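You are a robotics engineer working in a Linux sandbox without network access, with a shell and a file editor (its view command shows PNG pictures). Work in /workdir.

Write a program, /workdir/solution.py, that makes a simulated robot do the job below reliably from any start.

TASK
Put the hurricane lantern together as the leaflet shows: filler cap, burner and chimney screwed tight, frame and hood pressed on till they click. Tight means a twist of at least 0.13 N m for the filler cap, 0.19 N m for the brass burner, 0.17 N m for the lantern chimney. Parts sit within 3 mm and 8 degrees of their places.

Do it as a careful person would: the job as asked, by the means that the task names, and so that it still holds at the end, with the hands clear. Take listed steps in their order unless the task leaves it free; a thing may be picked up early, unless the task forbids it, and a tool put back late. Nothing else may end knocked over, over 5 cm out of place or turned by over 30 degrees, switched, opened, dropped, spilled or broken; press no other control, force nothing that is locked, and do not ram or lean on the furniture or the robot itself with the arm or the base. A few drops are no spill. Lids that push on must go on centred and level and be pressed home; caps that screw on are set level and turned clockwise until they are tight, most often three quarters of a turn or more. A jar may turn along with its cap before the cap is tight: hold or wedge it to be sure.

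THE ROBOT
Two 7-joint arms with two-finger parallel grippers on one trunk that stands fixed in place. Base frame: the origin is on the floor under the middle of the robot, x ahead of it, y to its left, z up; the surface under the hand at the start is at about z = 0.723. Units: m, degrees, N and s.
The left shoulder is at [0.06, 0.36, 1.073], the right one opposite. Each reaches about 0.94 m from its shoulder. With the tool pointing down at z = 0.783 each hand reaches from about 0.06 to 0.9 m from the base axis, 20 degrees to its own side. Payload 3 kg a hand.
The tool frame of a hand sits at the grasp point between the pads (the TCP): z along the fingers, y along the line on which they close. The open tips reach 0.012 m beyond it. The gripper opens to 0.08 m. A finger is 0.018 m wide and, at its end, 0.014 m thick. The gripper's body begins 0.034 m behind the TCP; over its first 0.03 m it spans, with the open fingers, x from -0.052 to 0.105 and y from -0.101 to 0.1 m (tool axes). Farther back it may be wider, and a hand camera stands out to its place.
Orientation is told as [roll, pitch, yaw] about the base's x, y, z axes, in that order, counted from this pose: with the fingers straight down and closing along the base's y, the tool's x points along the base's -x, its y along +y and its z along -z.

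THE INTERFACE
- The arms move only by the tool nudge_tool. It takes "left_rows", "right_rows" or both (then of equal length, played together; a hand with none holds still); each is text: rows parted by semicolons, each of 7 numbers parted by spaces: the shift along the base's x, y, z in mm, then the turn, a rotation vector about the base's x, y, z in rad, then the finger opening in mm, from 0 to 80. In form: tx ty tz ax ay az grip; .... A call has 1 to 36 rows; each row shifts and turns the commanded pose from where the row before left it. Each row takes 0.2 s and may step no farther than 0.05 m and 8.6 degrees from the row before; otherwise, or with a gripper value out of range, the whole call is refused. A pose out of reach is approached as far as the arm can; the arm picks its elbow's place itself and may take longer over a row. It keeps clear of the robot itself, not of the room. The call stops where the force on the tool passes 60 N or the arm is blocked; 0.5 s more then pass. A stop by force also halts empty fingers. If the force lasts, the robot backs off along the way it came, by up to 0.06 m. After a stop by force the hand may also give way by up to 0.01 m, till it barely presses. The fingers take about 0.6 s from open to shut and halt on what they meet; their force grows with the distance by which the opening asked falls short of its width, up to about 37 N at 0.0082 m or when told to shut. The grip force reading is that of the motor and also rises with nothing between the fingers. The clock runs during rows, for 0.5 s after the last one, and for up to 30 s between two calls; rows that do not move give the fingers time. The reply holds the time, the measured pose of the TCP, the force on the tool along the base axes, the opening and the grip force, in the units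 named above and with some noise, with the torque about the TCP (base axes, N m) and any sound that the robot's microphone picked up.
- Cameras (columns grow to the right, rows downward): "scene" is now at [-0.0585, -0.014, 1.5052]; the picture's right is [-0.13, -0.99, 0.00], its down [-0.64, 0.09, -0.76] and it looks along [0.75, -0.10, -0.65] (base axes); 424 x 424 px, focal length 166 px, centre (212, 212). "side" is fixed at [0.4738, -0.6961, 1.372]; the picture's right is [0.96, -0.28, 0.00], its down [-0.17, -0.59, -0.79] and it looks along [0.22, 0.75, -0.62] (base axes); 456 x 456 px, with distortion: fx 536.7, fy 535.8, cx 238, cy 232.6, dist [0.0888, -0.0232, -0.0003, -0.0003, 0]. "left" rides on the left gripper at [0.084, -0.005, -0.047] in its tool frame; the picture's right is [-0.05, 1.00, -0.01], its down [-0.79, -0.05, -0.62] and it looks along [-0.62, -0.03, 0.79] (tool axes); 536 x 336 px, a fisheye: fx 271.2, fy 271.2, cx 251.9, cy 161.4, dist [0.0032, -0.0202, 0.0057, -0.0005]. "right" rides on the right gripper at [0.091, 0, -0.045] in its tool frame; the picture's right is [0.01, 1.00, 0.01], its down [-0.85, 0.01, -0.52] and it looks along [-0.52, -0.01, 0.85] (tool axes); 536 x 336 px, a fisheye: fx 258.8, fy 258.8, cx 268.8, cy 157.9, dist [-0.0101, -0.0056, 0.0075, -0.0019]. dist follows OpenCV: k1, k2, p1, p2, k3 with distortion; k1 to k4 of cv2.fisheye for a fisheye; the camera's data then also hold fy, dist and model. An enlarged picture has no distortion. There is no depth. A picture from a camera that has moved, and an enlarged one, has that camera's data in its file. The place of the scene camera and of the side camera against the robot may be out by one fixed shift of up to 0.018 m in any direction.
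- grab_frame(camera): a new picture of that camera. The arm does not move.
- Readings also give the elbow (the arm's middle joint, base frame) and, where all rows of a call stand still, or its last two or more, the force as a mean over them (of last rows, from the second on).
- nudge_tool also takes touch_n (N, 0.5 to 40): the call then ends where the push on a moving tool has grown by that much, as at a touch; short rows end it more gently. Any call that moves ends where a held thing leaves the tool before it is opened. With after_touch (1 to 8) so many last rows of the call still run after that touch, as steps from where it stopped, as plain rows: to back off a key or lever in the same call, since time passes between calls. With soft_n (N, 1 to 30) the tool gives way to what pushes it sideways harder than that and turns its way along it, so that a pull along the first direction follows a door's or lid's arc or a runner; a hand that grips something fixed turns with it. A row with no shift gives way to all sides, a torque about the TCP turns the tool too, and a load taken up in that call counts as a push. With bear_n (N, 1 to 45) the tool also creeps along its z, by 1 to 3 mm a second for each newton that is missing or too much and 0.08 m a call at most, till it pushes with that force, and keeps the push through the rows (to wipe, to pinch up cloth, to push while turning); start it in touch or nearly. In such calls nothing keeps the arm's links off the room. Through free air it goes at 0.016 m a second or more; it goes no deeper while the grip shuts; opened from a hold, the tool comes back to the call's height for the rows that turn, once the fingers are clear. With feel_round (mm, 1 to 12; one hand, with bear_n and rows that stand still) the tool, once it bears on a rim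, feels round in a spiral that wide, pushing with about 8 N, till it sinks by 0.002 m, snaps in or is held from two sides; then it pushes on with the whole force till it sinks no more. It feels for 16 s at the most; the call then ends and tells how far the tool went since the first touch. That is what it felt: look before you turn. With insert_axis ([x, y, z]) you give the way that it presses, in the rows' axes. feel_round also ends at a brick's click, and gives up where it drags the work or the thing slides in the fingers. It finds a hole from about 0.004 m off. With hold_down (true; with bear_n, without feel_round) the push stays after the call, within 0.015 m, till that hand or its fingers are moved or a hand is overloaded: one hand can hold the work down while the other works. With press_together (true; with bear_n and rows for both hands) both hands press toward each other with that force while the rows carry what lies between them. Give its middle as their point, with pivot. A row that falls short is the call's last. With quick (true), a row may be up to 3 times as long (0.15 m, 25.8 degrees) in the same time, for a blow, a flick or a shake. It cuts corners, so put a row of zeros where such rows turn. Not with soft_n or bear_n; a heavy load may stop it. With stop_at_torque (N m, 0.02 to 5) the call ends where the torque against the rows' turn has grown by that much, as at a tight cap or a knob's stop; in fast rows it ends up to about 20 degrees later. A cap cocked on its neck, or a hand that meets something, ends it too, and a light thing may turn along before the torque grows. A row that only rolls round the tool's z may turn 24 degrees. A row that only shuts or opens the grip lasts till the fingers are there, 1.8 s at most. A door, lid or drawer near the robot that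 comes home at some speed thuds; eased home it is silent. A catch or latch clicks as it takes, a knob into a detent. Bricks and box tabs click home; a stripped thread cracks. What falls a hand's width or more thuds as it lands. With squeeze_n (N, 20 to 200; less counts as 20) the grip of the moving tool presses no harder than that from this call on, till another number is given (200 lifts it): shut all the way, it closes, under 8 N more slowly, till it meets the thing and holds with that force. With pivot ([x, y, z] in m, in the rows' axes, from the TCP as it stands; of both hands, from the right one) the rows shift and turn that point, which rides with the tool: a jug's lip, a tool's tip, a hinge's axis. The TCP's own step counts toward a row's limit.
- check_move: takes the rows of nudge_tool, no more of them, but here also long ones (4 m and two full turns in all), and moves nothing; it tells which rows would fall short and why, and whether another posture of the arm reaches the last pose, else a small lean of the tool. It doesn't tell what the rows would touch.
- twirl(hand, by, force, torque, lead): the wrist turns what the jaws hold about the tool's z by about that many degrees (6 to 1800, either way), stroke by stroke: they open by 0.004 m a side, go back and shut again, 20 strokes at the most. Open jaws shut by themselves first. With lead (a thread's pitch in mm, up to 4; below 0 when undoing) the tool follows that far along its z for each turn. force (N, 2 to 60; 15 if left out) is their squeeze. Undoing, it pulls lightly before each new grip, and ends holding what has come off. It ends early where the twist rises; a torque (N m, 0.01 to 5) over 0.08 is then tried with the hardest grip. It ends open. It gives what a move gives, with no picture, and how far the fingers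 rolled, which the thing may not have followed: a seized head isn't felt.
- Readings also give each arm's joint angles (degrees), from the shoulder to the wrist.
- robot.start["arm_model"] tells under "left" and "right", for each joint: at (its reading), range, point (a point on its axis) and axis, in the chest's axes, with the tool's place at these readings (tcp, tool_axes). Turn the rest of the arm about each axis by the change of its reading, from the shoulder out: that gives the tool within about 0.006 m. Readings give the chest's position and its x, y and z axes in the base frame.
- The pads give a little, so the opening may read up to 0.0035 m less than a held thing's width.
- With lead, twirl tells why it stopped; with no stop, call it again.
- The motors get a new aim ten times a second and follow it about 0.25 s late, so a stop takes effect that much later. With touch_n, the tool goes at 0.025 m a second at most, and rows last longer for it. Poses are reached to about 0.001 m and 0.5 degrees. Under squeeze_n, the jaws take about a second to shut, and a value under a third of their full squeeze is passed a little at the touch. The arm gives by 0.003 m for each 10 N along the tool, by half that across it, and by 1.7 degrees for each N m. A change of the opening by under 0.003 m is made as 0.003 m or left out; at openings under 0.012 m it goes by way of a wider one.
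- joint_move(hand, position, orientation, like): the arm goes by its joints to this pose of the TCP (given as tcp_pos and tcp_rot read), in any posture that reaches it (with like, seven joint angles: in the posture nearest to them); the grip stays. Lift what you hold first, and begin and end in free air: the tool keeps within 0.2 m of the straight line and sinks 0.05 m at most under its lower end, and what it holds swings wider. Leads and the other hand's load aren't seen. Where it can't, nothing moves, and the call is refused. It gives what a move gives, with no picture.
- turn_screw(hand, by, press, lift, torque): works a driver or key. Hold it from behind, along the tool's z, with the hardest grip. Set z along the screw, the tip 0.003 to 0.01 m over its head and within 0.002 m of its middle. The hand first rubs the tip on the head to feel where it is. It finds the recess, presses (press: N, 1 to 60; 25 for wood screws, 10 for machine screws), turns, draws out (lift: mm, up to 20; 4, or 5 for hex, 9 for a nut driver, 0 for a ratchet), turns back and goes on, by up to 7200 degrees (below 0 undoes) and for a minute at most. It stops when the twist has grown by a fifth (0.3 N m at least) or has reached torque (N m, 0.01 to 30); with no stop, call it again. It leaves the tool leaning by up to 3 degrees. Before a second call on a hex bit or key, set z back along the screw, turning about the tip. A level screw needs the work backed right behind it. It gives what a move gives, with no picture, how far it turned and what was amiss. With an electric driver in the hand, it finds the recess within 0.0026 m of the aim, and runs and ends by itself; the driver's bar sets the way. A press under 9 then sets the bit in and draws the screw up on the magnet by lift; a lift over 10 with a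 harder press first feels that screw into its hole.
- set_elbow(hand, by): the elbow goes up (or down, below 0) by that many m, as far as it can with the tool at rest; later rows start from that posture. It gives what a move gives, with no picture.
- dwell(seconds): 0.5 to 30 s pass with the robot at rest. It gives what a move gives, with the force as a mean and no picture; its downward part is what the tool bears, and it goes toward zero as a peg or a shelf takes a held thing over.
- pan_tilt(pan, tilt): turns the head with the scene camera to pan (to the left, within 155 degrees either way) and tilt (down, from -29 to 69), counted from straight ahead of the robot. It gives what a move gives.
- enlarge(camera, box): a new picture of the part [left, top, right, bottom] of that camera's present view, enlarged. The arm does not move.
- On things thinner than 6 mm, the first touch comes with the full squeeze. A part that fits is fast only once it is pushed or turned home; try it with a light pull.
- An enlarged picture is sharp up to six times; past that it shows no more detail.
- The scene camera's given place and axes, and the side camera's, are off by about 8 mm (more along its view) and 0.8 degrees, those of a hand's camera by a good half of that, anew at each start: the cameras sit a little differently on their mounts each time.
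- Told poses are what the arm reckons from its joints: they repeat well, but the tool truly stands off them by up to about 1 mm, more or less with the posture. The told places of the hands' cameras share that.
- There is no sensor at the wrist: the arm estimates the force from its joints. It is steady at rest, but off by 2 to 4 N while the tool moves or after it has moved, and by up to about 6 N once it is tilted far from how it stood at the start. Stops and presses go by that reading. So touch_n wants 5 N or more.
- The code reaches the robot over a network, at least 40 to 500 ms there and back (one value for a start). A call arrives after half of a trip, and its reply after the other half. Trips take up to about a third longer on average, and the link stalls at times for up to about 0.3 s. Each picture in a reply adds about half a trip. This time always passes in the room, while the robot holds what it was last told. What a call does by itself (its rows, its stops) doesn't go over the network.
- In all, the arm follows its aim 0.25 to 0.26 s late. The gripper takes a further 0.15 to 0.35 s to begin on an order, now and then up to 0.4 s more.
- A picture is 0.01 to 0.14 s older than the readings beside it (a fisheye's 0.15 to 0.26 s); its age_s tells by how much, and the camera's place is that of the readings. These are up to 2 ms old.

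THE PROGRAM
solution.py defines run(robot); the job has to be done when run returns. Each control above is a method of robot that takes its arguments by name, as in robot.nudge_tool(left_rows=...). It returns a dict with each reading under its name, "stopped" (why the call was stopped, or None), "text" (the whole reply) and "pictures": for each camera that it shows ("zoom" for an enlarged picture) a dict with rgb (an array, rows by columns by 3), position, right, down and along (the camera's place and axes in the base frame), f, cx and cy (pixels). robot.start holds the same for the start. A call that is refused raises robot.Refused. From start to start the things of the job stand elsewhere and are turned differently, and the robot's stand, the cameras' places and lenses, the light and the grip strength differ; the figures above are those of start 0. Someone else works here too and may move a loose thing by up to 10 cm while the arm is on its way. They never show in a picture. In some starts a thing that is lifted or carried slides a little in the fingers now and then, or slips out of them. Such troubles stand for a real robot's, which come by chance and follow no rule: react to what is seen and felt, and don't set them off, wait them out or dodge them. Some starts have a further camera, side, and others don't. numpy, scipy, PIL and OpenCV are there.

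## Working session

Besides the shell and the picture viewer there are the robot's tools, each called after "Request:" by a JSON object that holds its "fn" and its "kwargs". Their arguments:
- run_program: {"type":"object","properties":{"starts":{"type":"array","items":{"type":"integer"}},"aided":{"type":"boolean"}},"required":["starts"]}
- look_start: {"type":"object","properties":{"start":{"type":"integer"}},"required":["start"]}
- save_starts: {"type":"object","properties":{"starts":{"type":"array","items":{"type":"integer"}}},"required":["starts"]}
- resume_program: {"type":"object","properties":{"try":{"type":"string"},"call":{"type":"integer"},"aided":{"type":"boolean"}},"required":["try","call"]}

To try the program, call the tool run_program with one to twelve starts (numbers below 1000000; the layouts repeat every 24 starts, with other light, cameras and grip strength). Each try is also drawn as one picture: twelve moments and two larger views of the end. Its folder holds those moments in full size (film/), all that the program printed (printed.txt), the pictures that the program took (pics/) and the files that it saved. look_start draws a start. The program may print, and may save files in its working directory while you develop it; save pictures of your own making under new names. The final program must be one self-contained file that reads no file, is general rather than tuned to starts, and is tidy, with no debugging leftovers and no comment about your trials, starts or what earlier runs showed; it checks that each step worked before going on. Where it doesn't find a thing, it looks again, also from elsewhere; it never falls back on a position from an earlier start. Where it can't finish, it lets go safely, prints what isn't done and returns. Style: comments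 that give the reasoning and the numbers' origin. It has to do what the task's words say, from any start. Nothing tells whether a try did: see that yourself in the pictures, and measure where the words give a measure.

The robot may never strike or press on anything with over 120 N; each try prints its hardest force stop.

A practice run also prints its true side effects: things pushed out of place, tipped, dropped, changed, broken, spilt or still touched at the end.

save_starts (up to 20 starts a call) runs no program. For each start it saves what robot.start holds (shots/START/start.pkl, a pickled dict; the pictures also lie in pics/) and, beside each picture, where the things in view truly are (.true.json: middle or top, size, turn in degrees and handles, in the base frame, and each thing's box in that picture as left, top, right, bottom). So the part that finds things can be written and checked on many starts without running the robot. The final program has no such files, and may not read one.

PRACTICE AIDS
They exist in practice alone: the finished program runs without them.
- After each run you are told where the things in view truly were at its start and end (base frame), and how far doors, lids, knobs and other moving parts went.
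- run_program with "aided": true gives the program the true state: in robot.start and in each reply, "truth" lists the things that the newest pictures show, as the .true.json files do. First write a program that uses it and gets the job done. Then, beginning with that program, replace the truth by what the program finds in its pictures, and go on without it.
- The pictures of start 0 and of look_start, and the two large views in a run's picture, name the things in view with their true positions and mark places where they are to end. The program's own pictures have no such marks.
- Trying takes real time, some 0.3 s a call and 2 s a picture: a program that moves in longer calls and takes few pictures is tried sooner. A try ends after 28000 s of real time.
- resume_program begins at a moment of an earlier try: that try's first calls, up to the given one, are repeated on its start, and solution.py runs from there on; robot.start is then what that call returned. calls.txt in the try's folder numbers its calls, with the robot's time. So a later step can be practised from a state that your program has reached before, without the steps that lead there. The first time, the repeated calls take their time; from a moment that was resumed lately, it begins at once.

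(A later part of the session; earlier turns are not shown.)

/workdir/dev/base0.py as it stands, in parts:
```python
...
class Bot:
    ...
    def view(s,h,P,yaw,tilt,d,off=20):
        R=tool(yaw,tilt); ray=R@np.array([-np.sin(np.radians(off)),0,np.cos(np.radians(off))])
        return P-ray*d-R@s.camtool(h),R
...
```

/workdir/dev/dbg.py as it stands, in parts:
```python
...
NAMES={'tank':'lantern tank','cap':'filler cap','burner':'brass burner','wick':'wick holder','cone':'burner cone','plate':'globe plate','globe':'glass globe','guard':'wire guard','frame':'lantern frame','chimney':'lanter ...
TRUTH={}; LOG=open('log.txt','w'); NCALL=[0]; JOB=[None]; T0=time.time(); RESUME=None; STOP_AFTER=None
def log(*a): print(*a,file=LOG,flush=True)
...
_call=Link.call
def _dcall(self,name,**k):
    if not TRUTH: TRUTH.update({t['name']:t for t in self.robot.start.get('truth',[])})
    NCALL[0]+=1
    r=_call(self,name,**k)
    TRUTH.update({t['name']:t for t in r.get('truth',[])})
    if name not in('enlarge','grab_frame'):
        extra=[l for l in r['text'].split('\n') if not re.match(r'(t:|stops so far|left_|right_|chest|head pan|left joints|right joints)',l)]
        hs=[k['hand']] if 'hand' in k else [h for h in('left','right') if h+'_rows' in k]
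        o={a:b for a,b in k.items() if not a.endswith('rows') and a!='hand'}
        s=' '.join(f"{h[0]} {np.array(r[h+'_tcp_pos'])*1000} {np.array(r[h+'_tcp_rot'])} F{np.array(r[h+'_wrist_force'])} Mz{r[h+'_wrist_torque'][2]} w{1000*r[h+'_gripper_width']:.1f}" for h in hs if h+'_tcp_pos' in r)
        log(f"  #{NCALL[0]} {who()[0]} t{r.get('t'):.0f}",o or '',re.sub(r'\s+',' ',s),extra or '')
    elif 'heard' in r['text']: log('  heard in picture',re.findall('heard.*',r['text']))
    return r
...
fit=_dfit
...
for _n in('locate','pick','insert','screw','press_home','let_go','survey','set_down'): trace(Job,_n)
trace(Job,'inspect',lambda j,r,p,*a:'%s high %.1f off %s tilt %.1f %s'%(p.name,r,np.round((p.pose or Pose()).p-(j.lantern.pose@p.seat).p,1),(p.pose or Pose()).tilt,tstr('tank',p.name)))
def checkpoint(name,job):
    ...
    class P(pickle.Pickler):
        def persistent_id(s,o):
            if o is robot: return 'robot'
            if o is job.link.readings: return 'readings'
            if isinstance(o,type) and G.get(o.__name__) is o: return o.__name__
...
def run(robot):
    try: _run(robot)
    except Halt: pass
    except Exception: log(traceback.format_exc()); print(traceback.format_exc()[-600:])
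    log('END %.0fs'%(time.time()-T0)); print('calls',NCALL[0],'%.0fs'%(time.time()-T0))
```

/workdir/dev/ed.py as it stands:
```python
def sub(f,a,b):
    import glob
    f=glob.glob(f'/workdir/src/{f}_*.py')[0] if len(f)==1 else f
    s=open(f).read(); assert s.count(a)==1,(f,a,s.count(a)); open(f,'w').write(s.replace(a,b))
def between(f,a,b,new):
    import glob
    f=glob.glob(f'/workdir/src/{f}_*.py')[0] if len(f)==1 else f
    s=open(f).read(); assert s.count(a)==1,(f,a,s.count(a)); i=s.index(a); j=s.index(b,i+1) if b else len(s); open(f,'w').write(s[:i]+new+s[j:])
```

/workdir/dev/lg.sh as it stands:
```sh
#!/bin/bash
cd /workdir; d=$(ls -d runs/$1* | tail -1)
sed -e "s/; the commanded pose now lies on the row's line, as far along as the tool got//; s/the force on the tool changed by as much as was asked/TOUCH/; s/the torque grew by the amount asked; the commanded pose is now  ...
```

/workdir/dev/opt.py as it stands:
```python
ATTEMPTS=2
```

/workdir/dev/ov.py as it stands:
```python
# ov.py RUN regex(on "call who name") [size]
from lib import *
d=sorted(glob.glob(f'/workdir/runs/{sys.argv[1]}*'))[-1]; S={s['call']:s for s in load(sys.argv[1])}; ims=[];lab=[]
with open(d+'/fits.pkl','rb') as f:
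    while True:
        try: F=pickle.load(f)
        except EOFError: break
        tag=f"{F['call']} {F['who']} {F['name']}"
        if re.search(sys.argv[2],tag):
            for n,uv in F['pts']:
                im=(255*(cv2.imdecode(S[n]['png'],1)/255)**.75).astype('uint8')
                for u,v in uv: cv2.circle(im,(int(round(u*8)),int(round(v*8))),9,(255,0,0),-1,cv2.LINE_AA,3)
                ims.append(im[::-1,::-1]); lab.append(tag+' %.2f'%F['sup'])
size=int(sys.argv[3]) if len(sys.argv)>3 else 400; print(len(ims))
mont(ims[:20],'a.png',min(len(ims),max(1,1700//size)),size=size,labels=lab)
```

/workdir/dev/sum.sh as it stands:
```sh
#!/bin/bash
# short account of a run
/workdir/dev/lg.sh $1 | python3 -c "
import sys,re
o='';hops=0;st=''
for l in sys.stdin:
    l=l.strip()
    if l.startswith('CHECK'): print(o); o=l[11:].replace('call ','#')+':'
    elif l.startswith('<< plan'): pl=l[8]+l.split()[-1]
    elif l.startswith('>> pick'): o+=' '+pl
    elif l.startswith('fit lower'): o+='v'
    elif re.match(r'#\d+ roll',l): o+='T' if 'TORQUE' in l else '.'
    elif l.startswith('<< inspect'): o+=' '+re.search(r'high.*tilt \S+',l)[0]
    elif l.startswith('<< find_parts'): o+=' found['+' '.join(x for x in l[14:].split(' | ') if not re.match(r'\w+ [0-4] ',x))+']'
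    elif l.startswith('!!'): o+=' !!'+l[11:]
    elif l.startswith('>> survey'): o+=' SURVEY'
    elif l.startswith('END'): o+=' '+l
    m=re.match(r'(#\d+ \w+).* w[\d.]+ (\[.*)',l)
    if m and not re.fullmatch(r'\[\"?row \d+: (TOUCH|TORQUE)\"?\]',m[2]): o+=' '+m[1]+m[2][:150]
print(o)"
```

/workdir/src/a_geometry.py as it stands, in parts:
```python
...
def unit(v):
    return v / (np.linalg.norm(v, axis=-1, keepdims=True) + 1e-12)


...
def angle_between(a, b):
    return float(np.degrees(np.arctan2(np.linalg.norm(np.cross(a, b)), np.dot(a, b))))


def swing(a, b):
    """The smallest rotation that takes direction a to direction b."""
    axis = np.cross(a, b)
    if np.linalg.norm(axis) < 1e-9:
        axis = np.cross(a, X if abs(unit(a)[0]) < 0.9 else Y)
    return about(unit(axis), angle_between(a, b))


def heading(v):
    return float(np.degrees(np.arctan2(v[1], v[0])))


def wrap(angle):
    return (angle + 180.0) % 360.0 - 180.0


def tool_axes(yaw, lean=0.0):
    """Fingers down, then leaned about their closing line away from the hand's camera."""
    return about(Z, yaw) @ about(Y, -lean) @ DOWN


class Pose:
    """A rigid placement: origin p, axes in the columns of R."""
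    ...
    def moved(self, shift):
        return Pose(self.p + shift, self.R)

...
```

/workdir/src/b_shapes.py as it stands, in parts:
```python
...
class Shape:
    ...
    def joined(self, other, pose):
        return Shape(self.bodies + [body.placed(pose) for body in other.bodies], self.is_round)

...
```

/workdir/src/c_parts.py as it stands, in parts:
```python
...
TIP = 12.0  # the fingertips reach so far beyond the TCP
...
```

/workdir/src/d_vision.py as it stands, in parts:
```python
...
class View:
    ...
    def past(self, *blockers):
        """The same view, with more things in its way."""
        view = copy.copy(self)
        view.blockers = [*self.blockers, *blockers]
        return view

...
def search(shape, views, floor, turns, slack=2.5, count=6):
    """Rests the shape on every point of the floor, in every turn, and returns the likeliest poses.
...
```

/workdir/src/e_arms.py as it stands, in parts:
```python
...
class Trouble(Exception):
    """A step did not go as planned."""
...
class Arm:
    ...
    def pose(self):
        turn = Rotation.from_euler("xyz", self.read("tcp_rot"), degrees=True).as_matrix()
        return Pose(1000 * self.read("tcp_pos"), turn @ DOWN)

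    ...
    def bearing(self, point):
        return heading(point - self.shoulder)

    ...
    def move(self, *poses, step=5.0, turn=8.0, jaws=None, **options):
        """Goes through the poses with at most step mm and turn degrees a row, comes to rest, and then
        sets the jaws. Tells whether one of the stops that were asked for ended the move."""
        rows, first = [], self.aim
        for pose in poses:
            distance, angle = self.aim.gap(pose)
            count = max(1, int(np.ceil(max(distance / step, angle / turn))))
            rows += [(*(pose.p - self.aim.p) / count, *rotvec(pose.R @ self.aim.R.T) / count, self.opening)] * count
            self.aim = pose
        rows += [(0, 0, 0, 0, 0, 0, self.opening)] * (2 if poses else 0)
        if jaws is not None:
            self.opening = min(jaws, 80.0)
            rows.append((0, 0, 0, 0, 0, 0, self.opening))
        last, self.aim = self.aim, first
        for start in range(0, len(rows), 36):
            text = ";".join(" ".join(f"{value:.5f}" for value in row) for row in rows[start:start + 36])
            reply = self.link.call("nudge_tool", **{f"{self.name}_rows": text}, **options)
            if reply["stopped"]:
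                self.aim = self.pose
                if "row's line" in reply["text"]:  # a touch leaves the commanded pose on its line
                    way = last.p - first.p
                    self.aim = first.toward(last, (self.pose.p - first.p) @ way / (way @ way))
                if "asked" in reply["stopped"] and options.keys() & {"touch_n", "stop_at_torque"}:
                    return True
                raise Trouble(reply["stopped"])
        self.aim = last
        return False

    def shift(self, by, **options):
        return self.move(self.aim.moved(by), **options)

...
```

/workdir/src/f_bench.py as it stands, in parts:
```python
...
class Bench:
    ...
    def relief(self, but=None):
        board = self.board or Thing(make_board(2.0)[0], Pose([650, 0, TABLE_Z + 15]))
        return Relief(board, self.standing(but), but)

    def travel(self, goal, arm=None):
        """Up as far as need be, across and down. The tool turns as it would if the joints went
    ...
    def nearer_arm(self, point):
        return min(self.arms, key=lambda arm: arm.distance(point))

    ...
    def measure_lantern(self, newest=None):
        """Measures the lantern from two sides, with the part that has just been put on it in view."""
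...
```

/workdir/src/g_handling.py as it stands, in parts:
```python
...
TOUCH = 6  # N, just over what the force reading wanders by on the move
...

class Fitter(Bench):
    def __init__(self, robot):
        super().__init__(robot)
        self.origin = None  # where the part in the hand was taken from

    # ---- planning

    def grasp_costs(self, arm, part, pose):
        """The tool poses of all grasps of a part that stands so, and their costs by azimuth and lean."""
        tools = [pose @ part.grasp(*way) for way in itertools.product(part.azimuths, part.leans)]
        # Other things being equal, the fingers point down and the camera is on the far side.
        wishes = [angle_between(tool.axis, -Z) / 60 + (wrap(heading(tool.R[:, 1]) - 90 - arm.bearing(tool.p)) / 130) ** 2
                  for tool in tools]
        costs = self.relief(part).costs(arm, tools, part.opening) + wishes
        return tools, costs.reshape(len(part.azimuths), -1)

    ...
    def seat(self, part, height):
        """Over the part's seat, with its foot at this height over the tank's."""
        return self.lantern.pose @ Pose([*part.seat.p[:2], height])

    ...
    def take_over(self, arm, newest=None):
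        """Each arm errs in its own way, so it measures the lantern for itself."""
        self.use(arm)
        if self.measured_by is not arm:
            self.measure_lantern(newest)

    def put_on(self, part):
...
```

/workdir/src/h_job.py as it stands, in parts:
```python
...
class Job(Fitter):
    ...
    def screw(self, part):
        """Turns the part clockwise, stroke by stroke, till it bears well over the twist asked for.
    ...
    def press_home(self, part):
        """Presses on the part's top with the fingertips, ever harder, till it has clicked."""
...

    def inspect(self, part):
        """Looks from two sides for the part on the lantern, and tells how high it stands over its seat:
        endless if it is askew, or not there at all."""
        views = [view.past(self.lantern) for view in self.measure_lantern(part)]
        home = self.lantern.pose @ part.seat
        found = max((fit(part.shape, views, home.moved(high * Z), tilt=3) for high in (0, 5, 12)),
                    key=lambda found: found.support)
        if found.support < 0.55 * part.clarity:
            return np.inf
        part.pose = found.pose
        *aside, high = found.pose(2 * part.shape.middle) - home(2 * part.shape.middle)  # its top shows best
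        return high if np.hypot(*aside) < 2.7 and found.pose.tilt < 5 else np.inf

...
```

View /workdir/view/a.png

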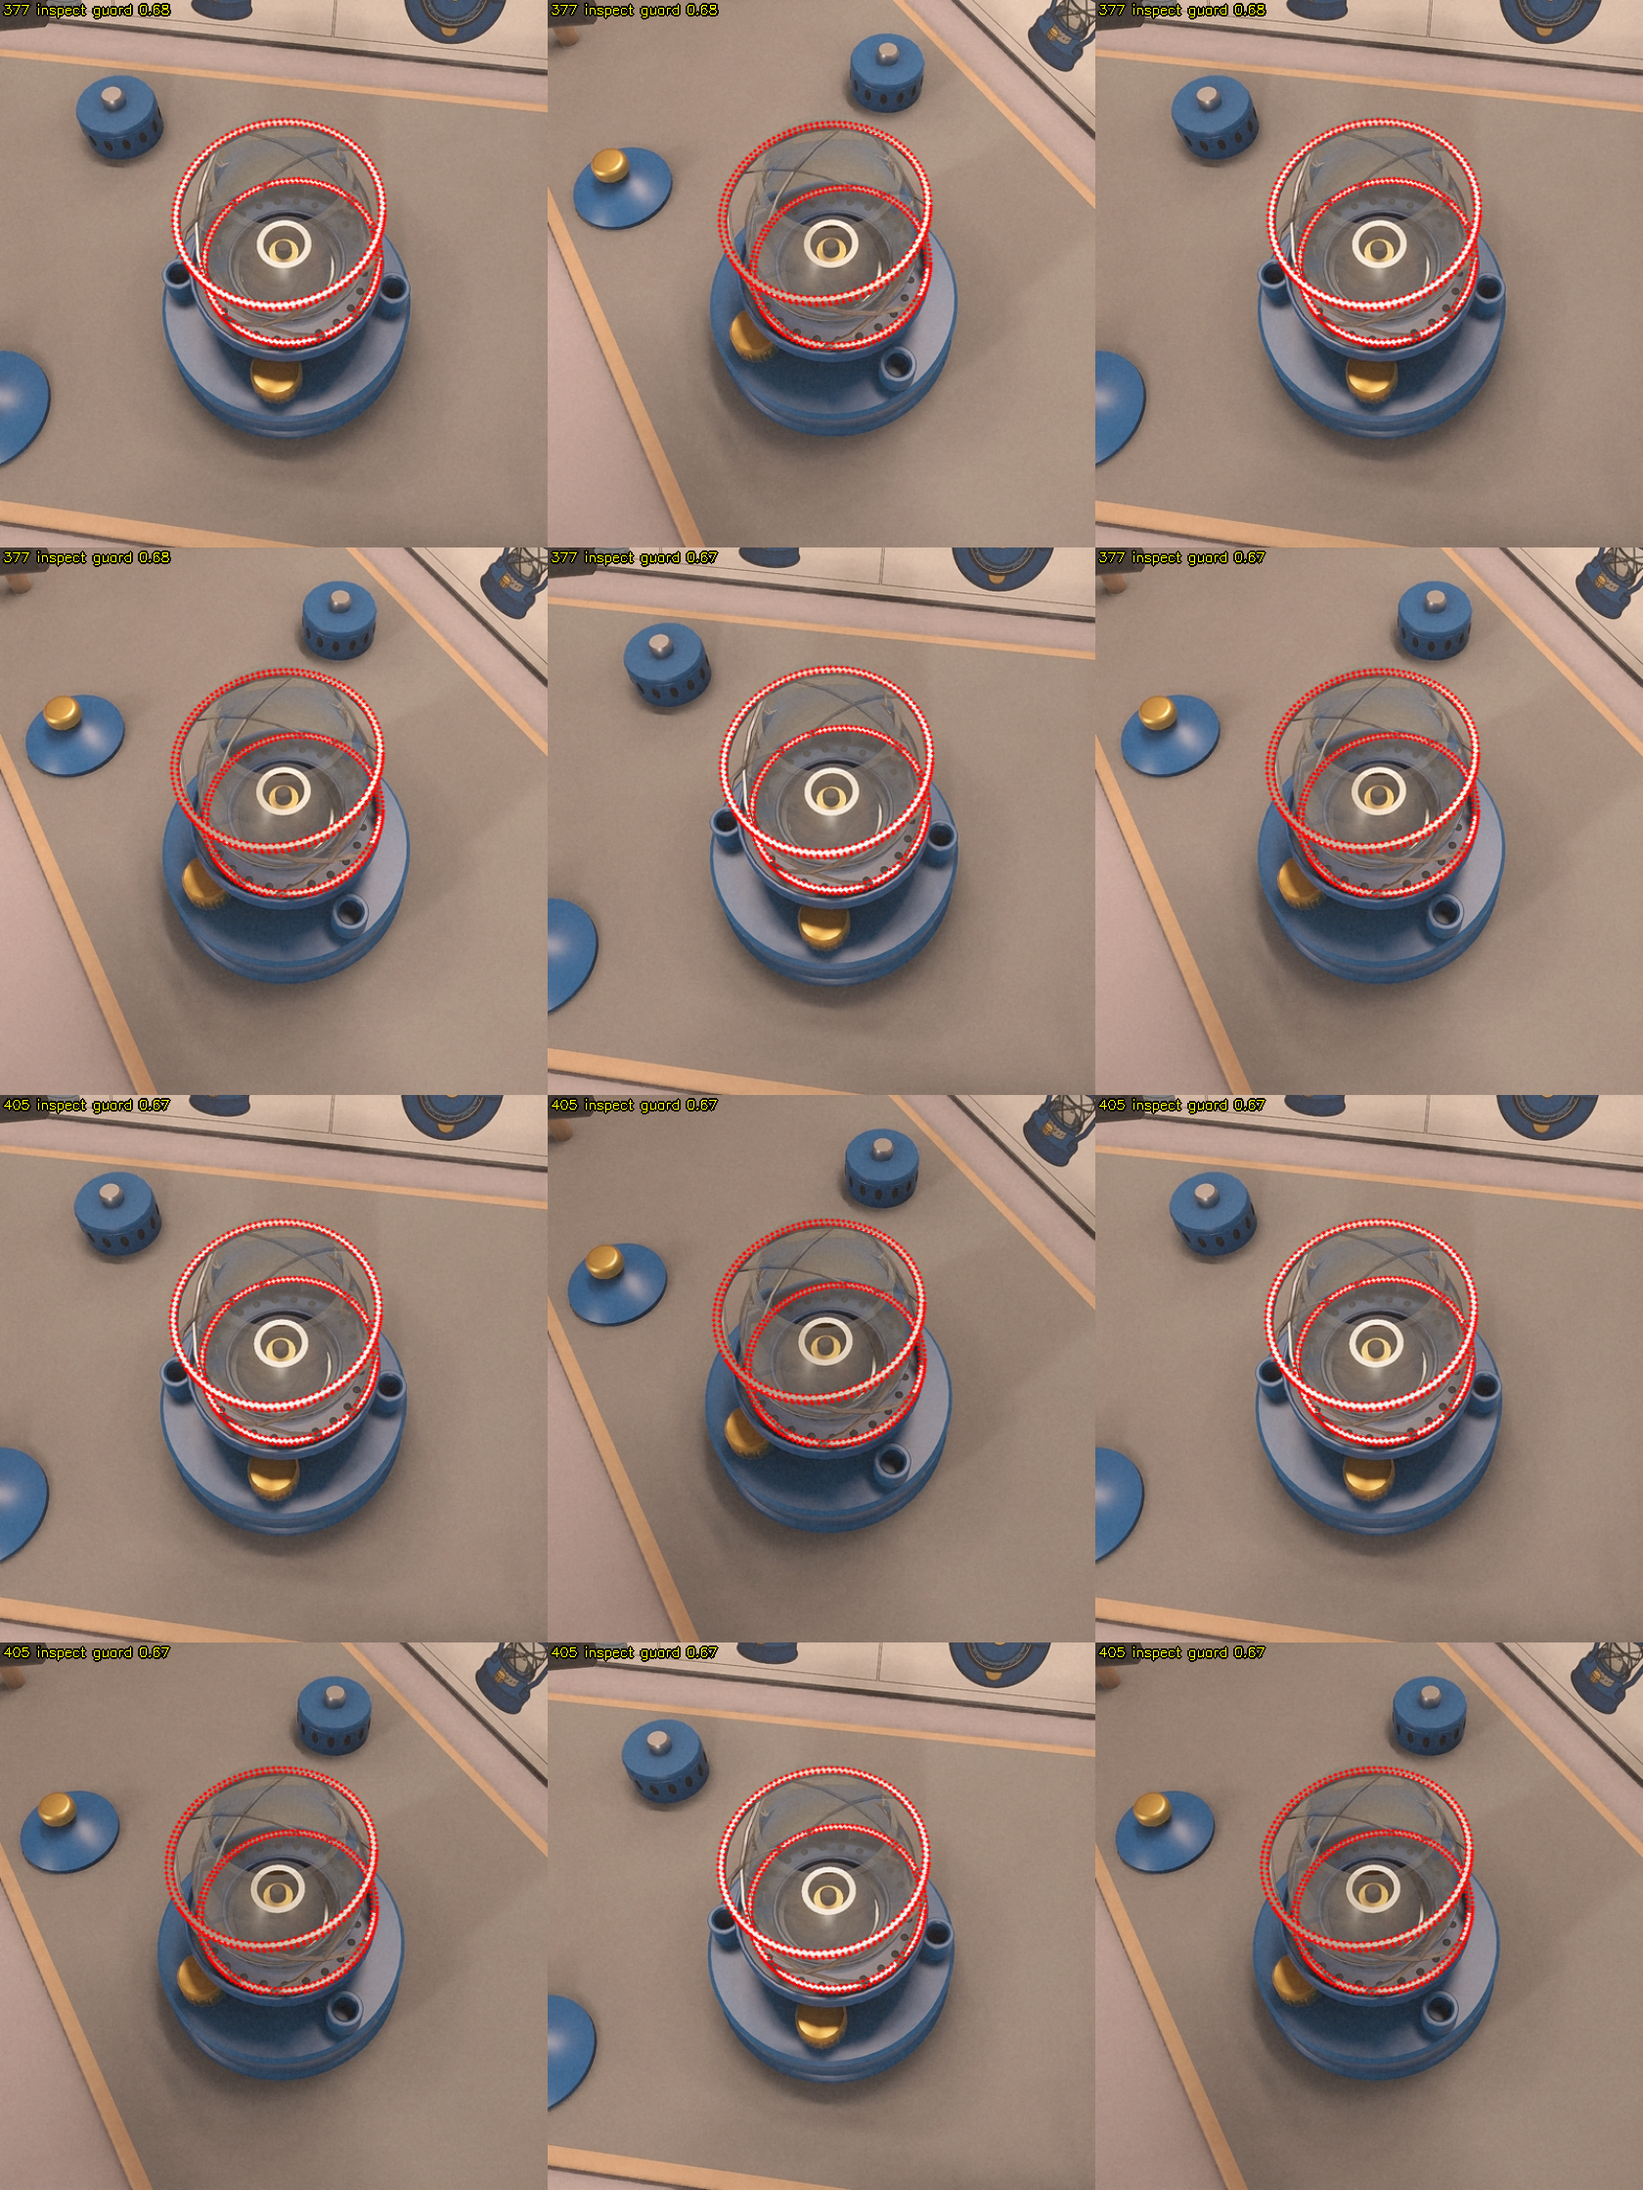

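```bash
cd /workdir/dev; python3 - <<'EOF'
from ed import *
sub('h','''    def inspect(self''','''    def coax(self, part):
        """The plate and the guard fall the last of their way, out of the fingers' reach, and may catch
        on one side. That side is pushed: the plate's down, the guard's inward, off the plate's rim."""
        self.take_over(self.nearer_arm(self.lantern.middle), part)
        arm, inward = self.arm, unit(part.pose.axis * [1, 1, 0])
        edge = part.pose(2 * part.shape.middle) - part.shape.radius * swing(Z, part.pose.axis) @ inward
        if part.name == "guard":  # it drops in after 3 mm, and would meet the globe after 8
            first, last = edge - 13 * inward - 6 * Z, edge - 3.8 * inward - 6 * Z
        else:
            first, last = edge + 3 * inward + 5 * Z, np.r_[(edge + 3 * inward)[:2], self.seat(part, 0).p[2]]
            last[2] += part.seat.p[2] + part.shape.height
        tools = [Pose(first - TIP * R[:, 2], R) for turn in (0, 180) for lean in (0, 8)
                 for R in [tool_axes(heading(inward) + turn, lean)]]
        arm.opening = 0
        self.travel(tools[np.argmin(self.relief(part).costs(arm, tools, 0) + awkwardness(arm, tools))])
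        arm.shift(last - first, step=1, touch_n=TOUCH)
        arm.shift(first - last, step=2)

    def inspect(self''')
sub('g','''        # Other things being equal, the fingers point down and the camera is on the far side.
        wishes = [angle_between(tool.axis, -Z) / 60 + (wrap(heading(tool.R[:, 1]) - 90 - arm.bearing(tool.p)) / 130) ** 2
                  for tool in tools]
        costs = self.relief(part).costs(arm, tools, part.opening) + wishes
''','''        costs = self.relief(part).costs(arm, tools, part.opening) + awkwardness(arm, tools)
''')
sub('g','''class Fitter(''','''def awkwardness(arm, tools):
    """Other things being equal, the fingers point down and the camera is on the far side."""
    return [angle_between(tool.axis, -Z) / 60 + (wrap(heading(tool.R[:, 1]) - 90 - arm.bearing(tool.p)) / 130) ** 2
            for tool in tools]


class Fitter(''')
between('h','    def inspect(self','    def persist','''    def inspect(self, part, leeway=2.0):
        """Looks for the part on the lantern, from two sides. Tells whether it is "home" (or no more than
        leeway over it), "askew" or "missing"."""
        views = [view.past(self.lantern) for view in self.measure_lantern(part)]
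        home = self.lantern.pose @ part.seat
        found = max((fit(part.shape, views, home.moved(high * Z), tilt=3) for high in (0, 5, 12)),
                    key=lambda found: found.support)
        if found.support < 0.55 * part.clarity:
            return "missing"
        part.pose = found.pose
        *aside, high = found.pose(2 * part.shape.middle) - home(2 * part.shape.middle)  # its top shows best
        return "home" if high < leeway and np.hypot(*aside) < 2.7 and found.pose.tilt < 5 else "askew"

    def add(self, part):
        """Puts a part on, unless an earlier attempt has done so, makes it fast and checks that it is home.
        From then on it counts as part of the lantern."""
        to_go = part.lowered - part.seat.p[2] if part.twist or part.clicks else 0
        state = self.inspect(part, 2.0 + to_go) if part.handled else "missing"
        if state == "missing" or (state == "askew" and not part.off_axis):
            self.link.clicks = 0
            self.put_on(part)
        if part.twist:
            self.screw(part)
        if part.clicks and not self.link.clicks:
            self.press_home(part)
        state = self.inspect(part)
        for _ in range(4):
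            if state == "askew" and part.off_axis:
                self.coax(part)
                state = self.inspect(part)
        if state != "home":
            raise Trouble(f"it is {state}")
        self.lantern.shape = self.lantern.shape.joined(part.shape, part.seat)
        self.loose.remove(part)

''')
sub('dbg.py',"'%s high %.1f off","'%s high %s off")
sub('dbg.py',"    r=_call(self,name,**k)\n","    t0=time.time(); r=_call(self,name,**k); t0=time.time()-t0; SPENT[name]=SPENT.get(name,0)+t0\n")
sub('dbg.py',"t{r.get('t'):.0f}\"","t{r.get('t'):.0f}/{t0:.1f}\"")
sub('dbg.py',"TRUTH={};","TRUTH={}; SPENT={};")
sub('dbg.py',"log('END %.0fs'%(time.time()-T0))","log('END %.0fs'%(time.time()-T0),{k:round(v) for k,v in SPENT.items()})")
sub('sum.sh',"re.search(r'high.*tilt \\S+',l)[0]","re.search(r'high (.*tilt \\S+)',l)[1]")
sub('e','''            if reply["stopped"]:
                self.aim = self.pose
''','''            stopped = reply["stopped"] or "out of reach" in reply["text"] and "it is out of reach"
            if stopped:
                self.aim = self.pose
''')
sub('e','''"asked" in reply["stopped"] and''','''"asked" in stopped and''')
sub('e','''raise Trouble(reply["stopped"])''','''raise Trouble(stopped)''')
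sub('ov.py',"        if re.search(sys.argv[2],tag):","        if re.search(sys.argv[2],tag) and not any(l.startswith(tag) for l in lab):")
EOF
python3 ov.py 021 'globe' 420; ./lg.sh 021 | grep "fit.* globe"; cd ..; ./build.sh dev/dbg.py dev/opt.py; dev/res.sh 021 guard
```

```text
9
 fit locate globe [706.1 -197.3 715.7] d [1.2 0.3 -4.9] tilt 0.5 sup 0.36 err[1.3 0.4 -5.6] t0
 fit locate globe [706.2 -197.5 715.6] d [0.1 -0.2 -0.1] tilt 0.0 sup 0.35 err[1.2 0.5 -5.4] t0
 fit pick globe [706.6 -197.3 716.3] d [0.4 0.2 0.7] tilt 0.2 sup 0.31 err[1.5 0.8 -4.8] t0
 fit check_hold globe [706.7 -196.4 736.8] d [0.2 0.6 0.4] tilt 0.9 sup 0.35 err[1.2 0.1 -4.7] t0
 fit check_hold globe [702.2 -197.6 740.8] d [-4.2 -0.7 4.3] tilt 7.1 sup 0.40 err[1.8 0.2 -4.] t0
 fit check_hold globe [721.4 77.3 799.6] d [0.3 -0.1 -0.2] tilt 1.0 sup 0.37 err[1.7 1. 4.1] t7
 fit check_hold globe [722.6 78.2 799.8] d [1.5 0.8 -0.1] tilt 5.9 sup 0.47 err[0.2 0.2 1.7] t7
 fit check_hold globe [720.2 77.3 793.2] d [-1. -0.2 0.2] tilt 1.4 sup 0.53 err[0.1 -0.5 -0.6] t1
 fit check_hold globe [719.5 77.6 793.3] d [-1.6 0.1 0.4] tilt 2.7 sup 0.48 err[0.2 -0.6 -1.1] t1
 fit check_hold globe [720.7 76.9 792.1] d [-0.9 -0.7 0.2] tilt 0.9 sup 0.51 err[0.1 0.3 0.6] t1
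 fit check_hold globe [720.5 76.9 792.2] d [-1.1 -0.7 0.3] tilt 0.9 sup 0.52 err[-0. 0.2 0.7] t1
 fit inspect globe [721.2 78. 778.6] d [0.3 0.4 -3.2] tilt 0.9 sup 0.37 err[0.6 0. -4.9] t0
 fit inspect globe [721.2 78. 778.6] d [0.3 0.4 -8.2] tilt 0.9 sup 0.37 err[0.6 0. -4.8] t0
 fit inspect globe [720.7 77.7 781.2] d [-0.3 0.1 -12.6] tilt 1.6 sup 0.29 err[1.7 0. -2.6] t0
runs/021_start8
CHECKPOINT guard call 355
96769 solution.py
```

View /workdir/view/a.png

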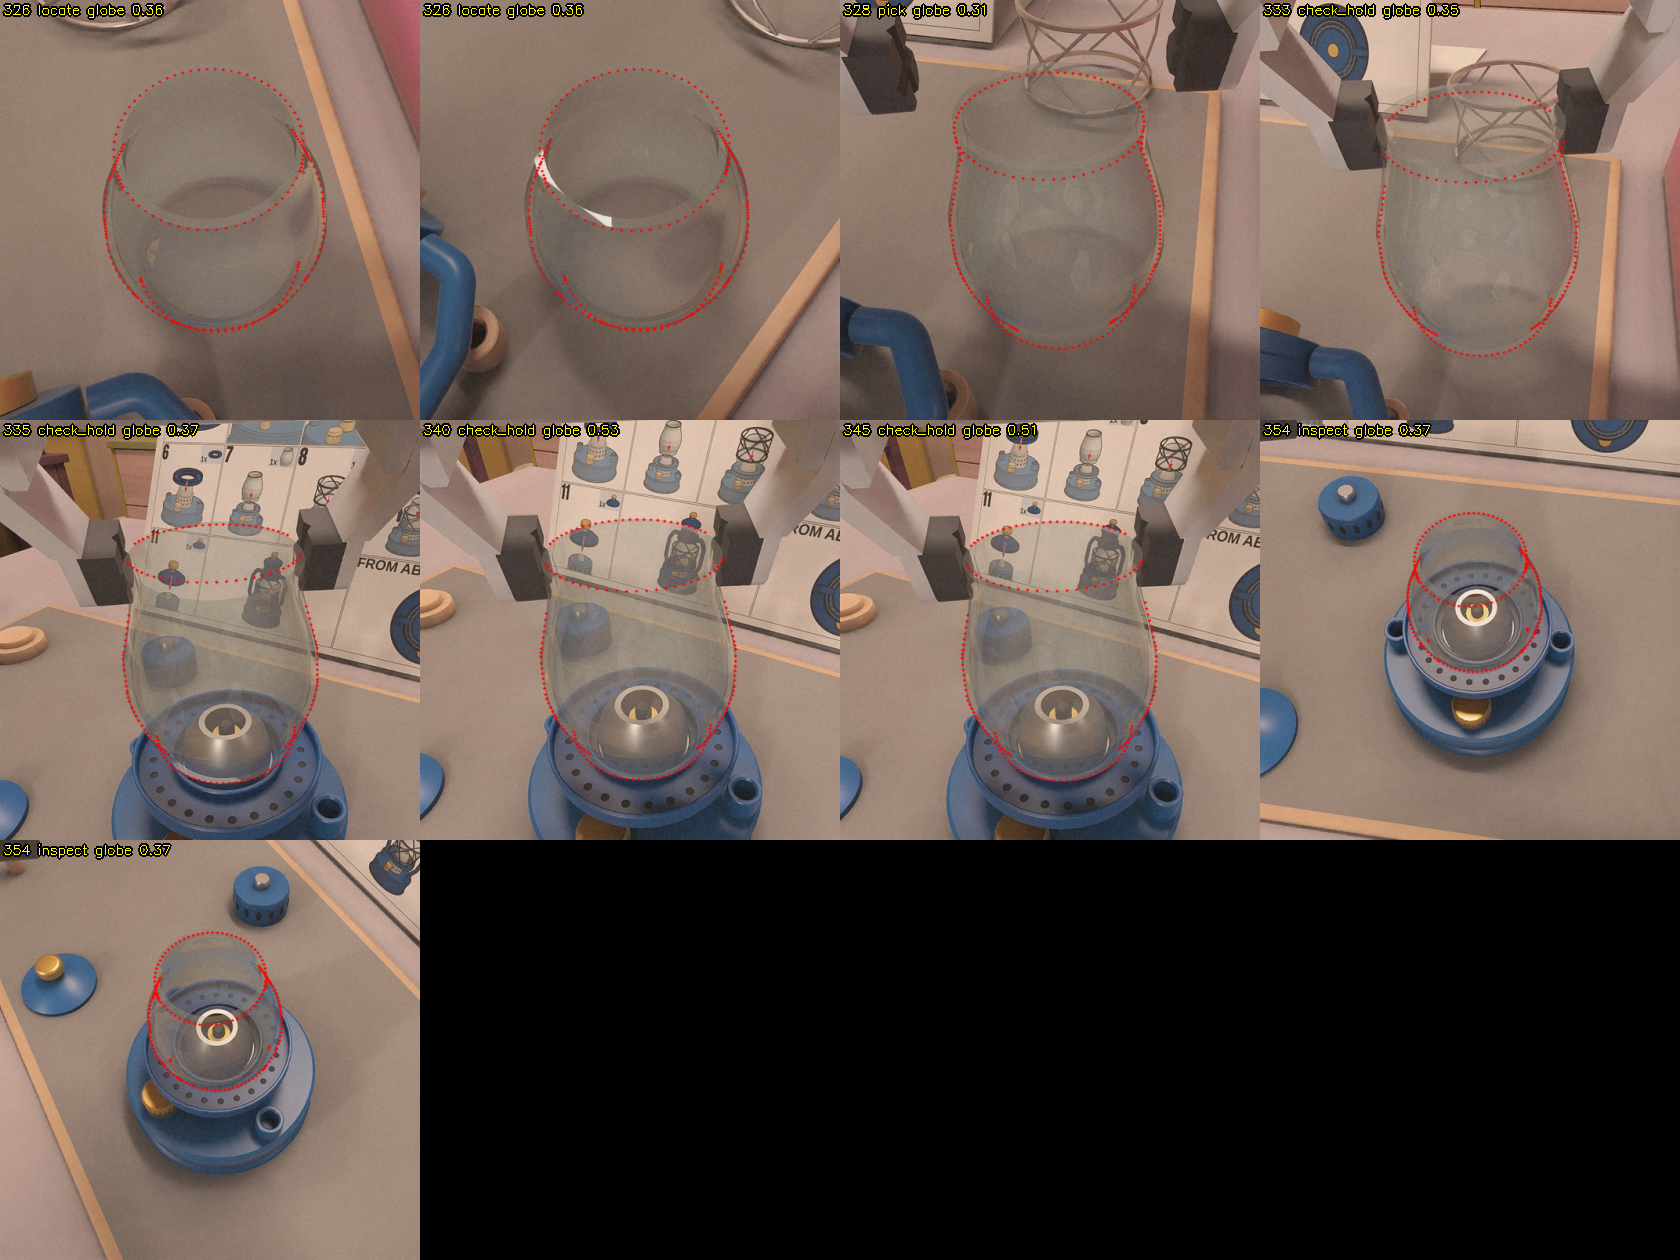

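Request:
{"fn": "resume_program", "kwargs": {"try": "021_start8", "call": 355, "aided": true}}

```text
start 8: the program ran to its end; ended at 920 s after 62 calls; force stops 0; side effects: none; picture: runs/022_start8/film.png
truly, at the start (base frame, m): lantern tank middle [0.785, 0.066, 0.745], turned -98.0 degrees; wick holder middle [0.722, 0.437, 0.748], turned 42.0 degrees; burner cone middle [0.753, -0.04, 0.746], turned 141.0 degrees; globe plate middle [0.829, 0.359, 0.737], turned -120.0 degrees; glass globe middle [0.705, -0.198, 0.758], turned -87.0 degrees; wire guard middle [0.86, -0.188, 0.745], turned 152.0 degrees; filler cap middle [0.718, 0.279, 0.728], turned -151.0 degrees; brass burner middle [0.574, 0.077, 0.73], turned 46.0 degrees; lantern frame middle [0.614, -0.118, 0.737], turned 92.0 degrees; lantern chimney middle [0.847, 0.191, 0.737], turned 136.0 degrees; lantern hood middle [0.668, 0.222, 0.736], turned -68.0 degrees; grey felt board middle [0.753, 0.088, 0.737], turned -96.0 degrees; yellow baby t-shirt middle [0.737, -0.388, 0.75], its own corners (two of the hem, then the upper outer ends) [[0.702, -0.405, 0.725], [0.693, -0.34, 0.72], [0.702, -0.325, 0.719], [0.797, -0.444, 0.719]], the middle of its top edge [0.729, -0.352, 0.752], 21% lying open
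truly, at the end (base frame, m): lantern tank middle [0.681, 0.107, 0.745], turned -93.0 degrees; wick holder middle [0.681, 0.106, 0.776], turned -51.0 degrees; burner cone middle [0.68, 0.107, 0.78], turned 131.0 degrees; globe plate middle [0.701, 0.109, 0.792], turned -109.0 degrees; glass globe middle [0.824, 0.045, 0.758], turned -139.0 degrees; wire guard middle [0.825, 0.045, 0.745], turned -92.0 degrees; filler cap middle [0.638, 0.109, 0.762], turned -126.0 degrees; brass burner middle [0.681, 0.107, 0.77], turned 140.0 degrees; lantern frame middle [0.614, -0.118, 0.737], turned 92.0 degrees; lantern chimney middle [0.847, 0.191, 0.737], turned 136.0 degrees; lantern hood middle [0.668, 0.222, 0.736], turned -68.0 degrees; yellow baby t-shirt middle [0.737, -0.388, 0.75], its own corners (two of the hem, then the upper outer ends) [[0.702, -0.405, 0.725], [0.693, -0.34, 0.72], [0.702, -0.325, 0.719], [0.797, -0.444, 0.719]], the middle of its top edge [0.729, -0.352, 0.752], 21% lying open; pink washing basket middle [0.732, -0.383, 0.746], turned -96.0 degrees
guard: the lantern is not where it was seen
guard: the lantern is not where it was seen
Not put on: guard, frame, chimney, hood
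calls 417 841s
```

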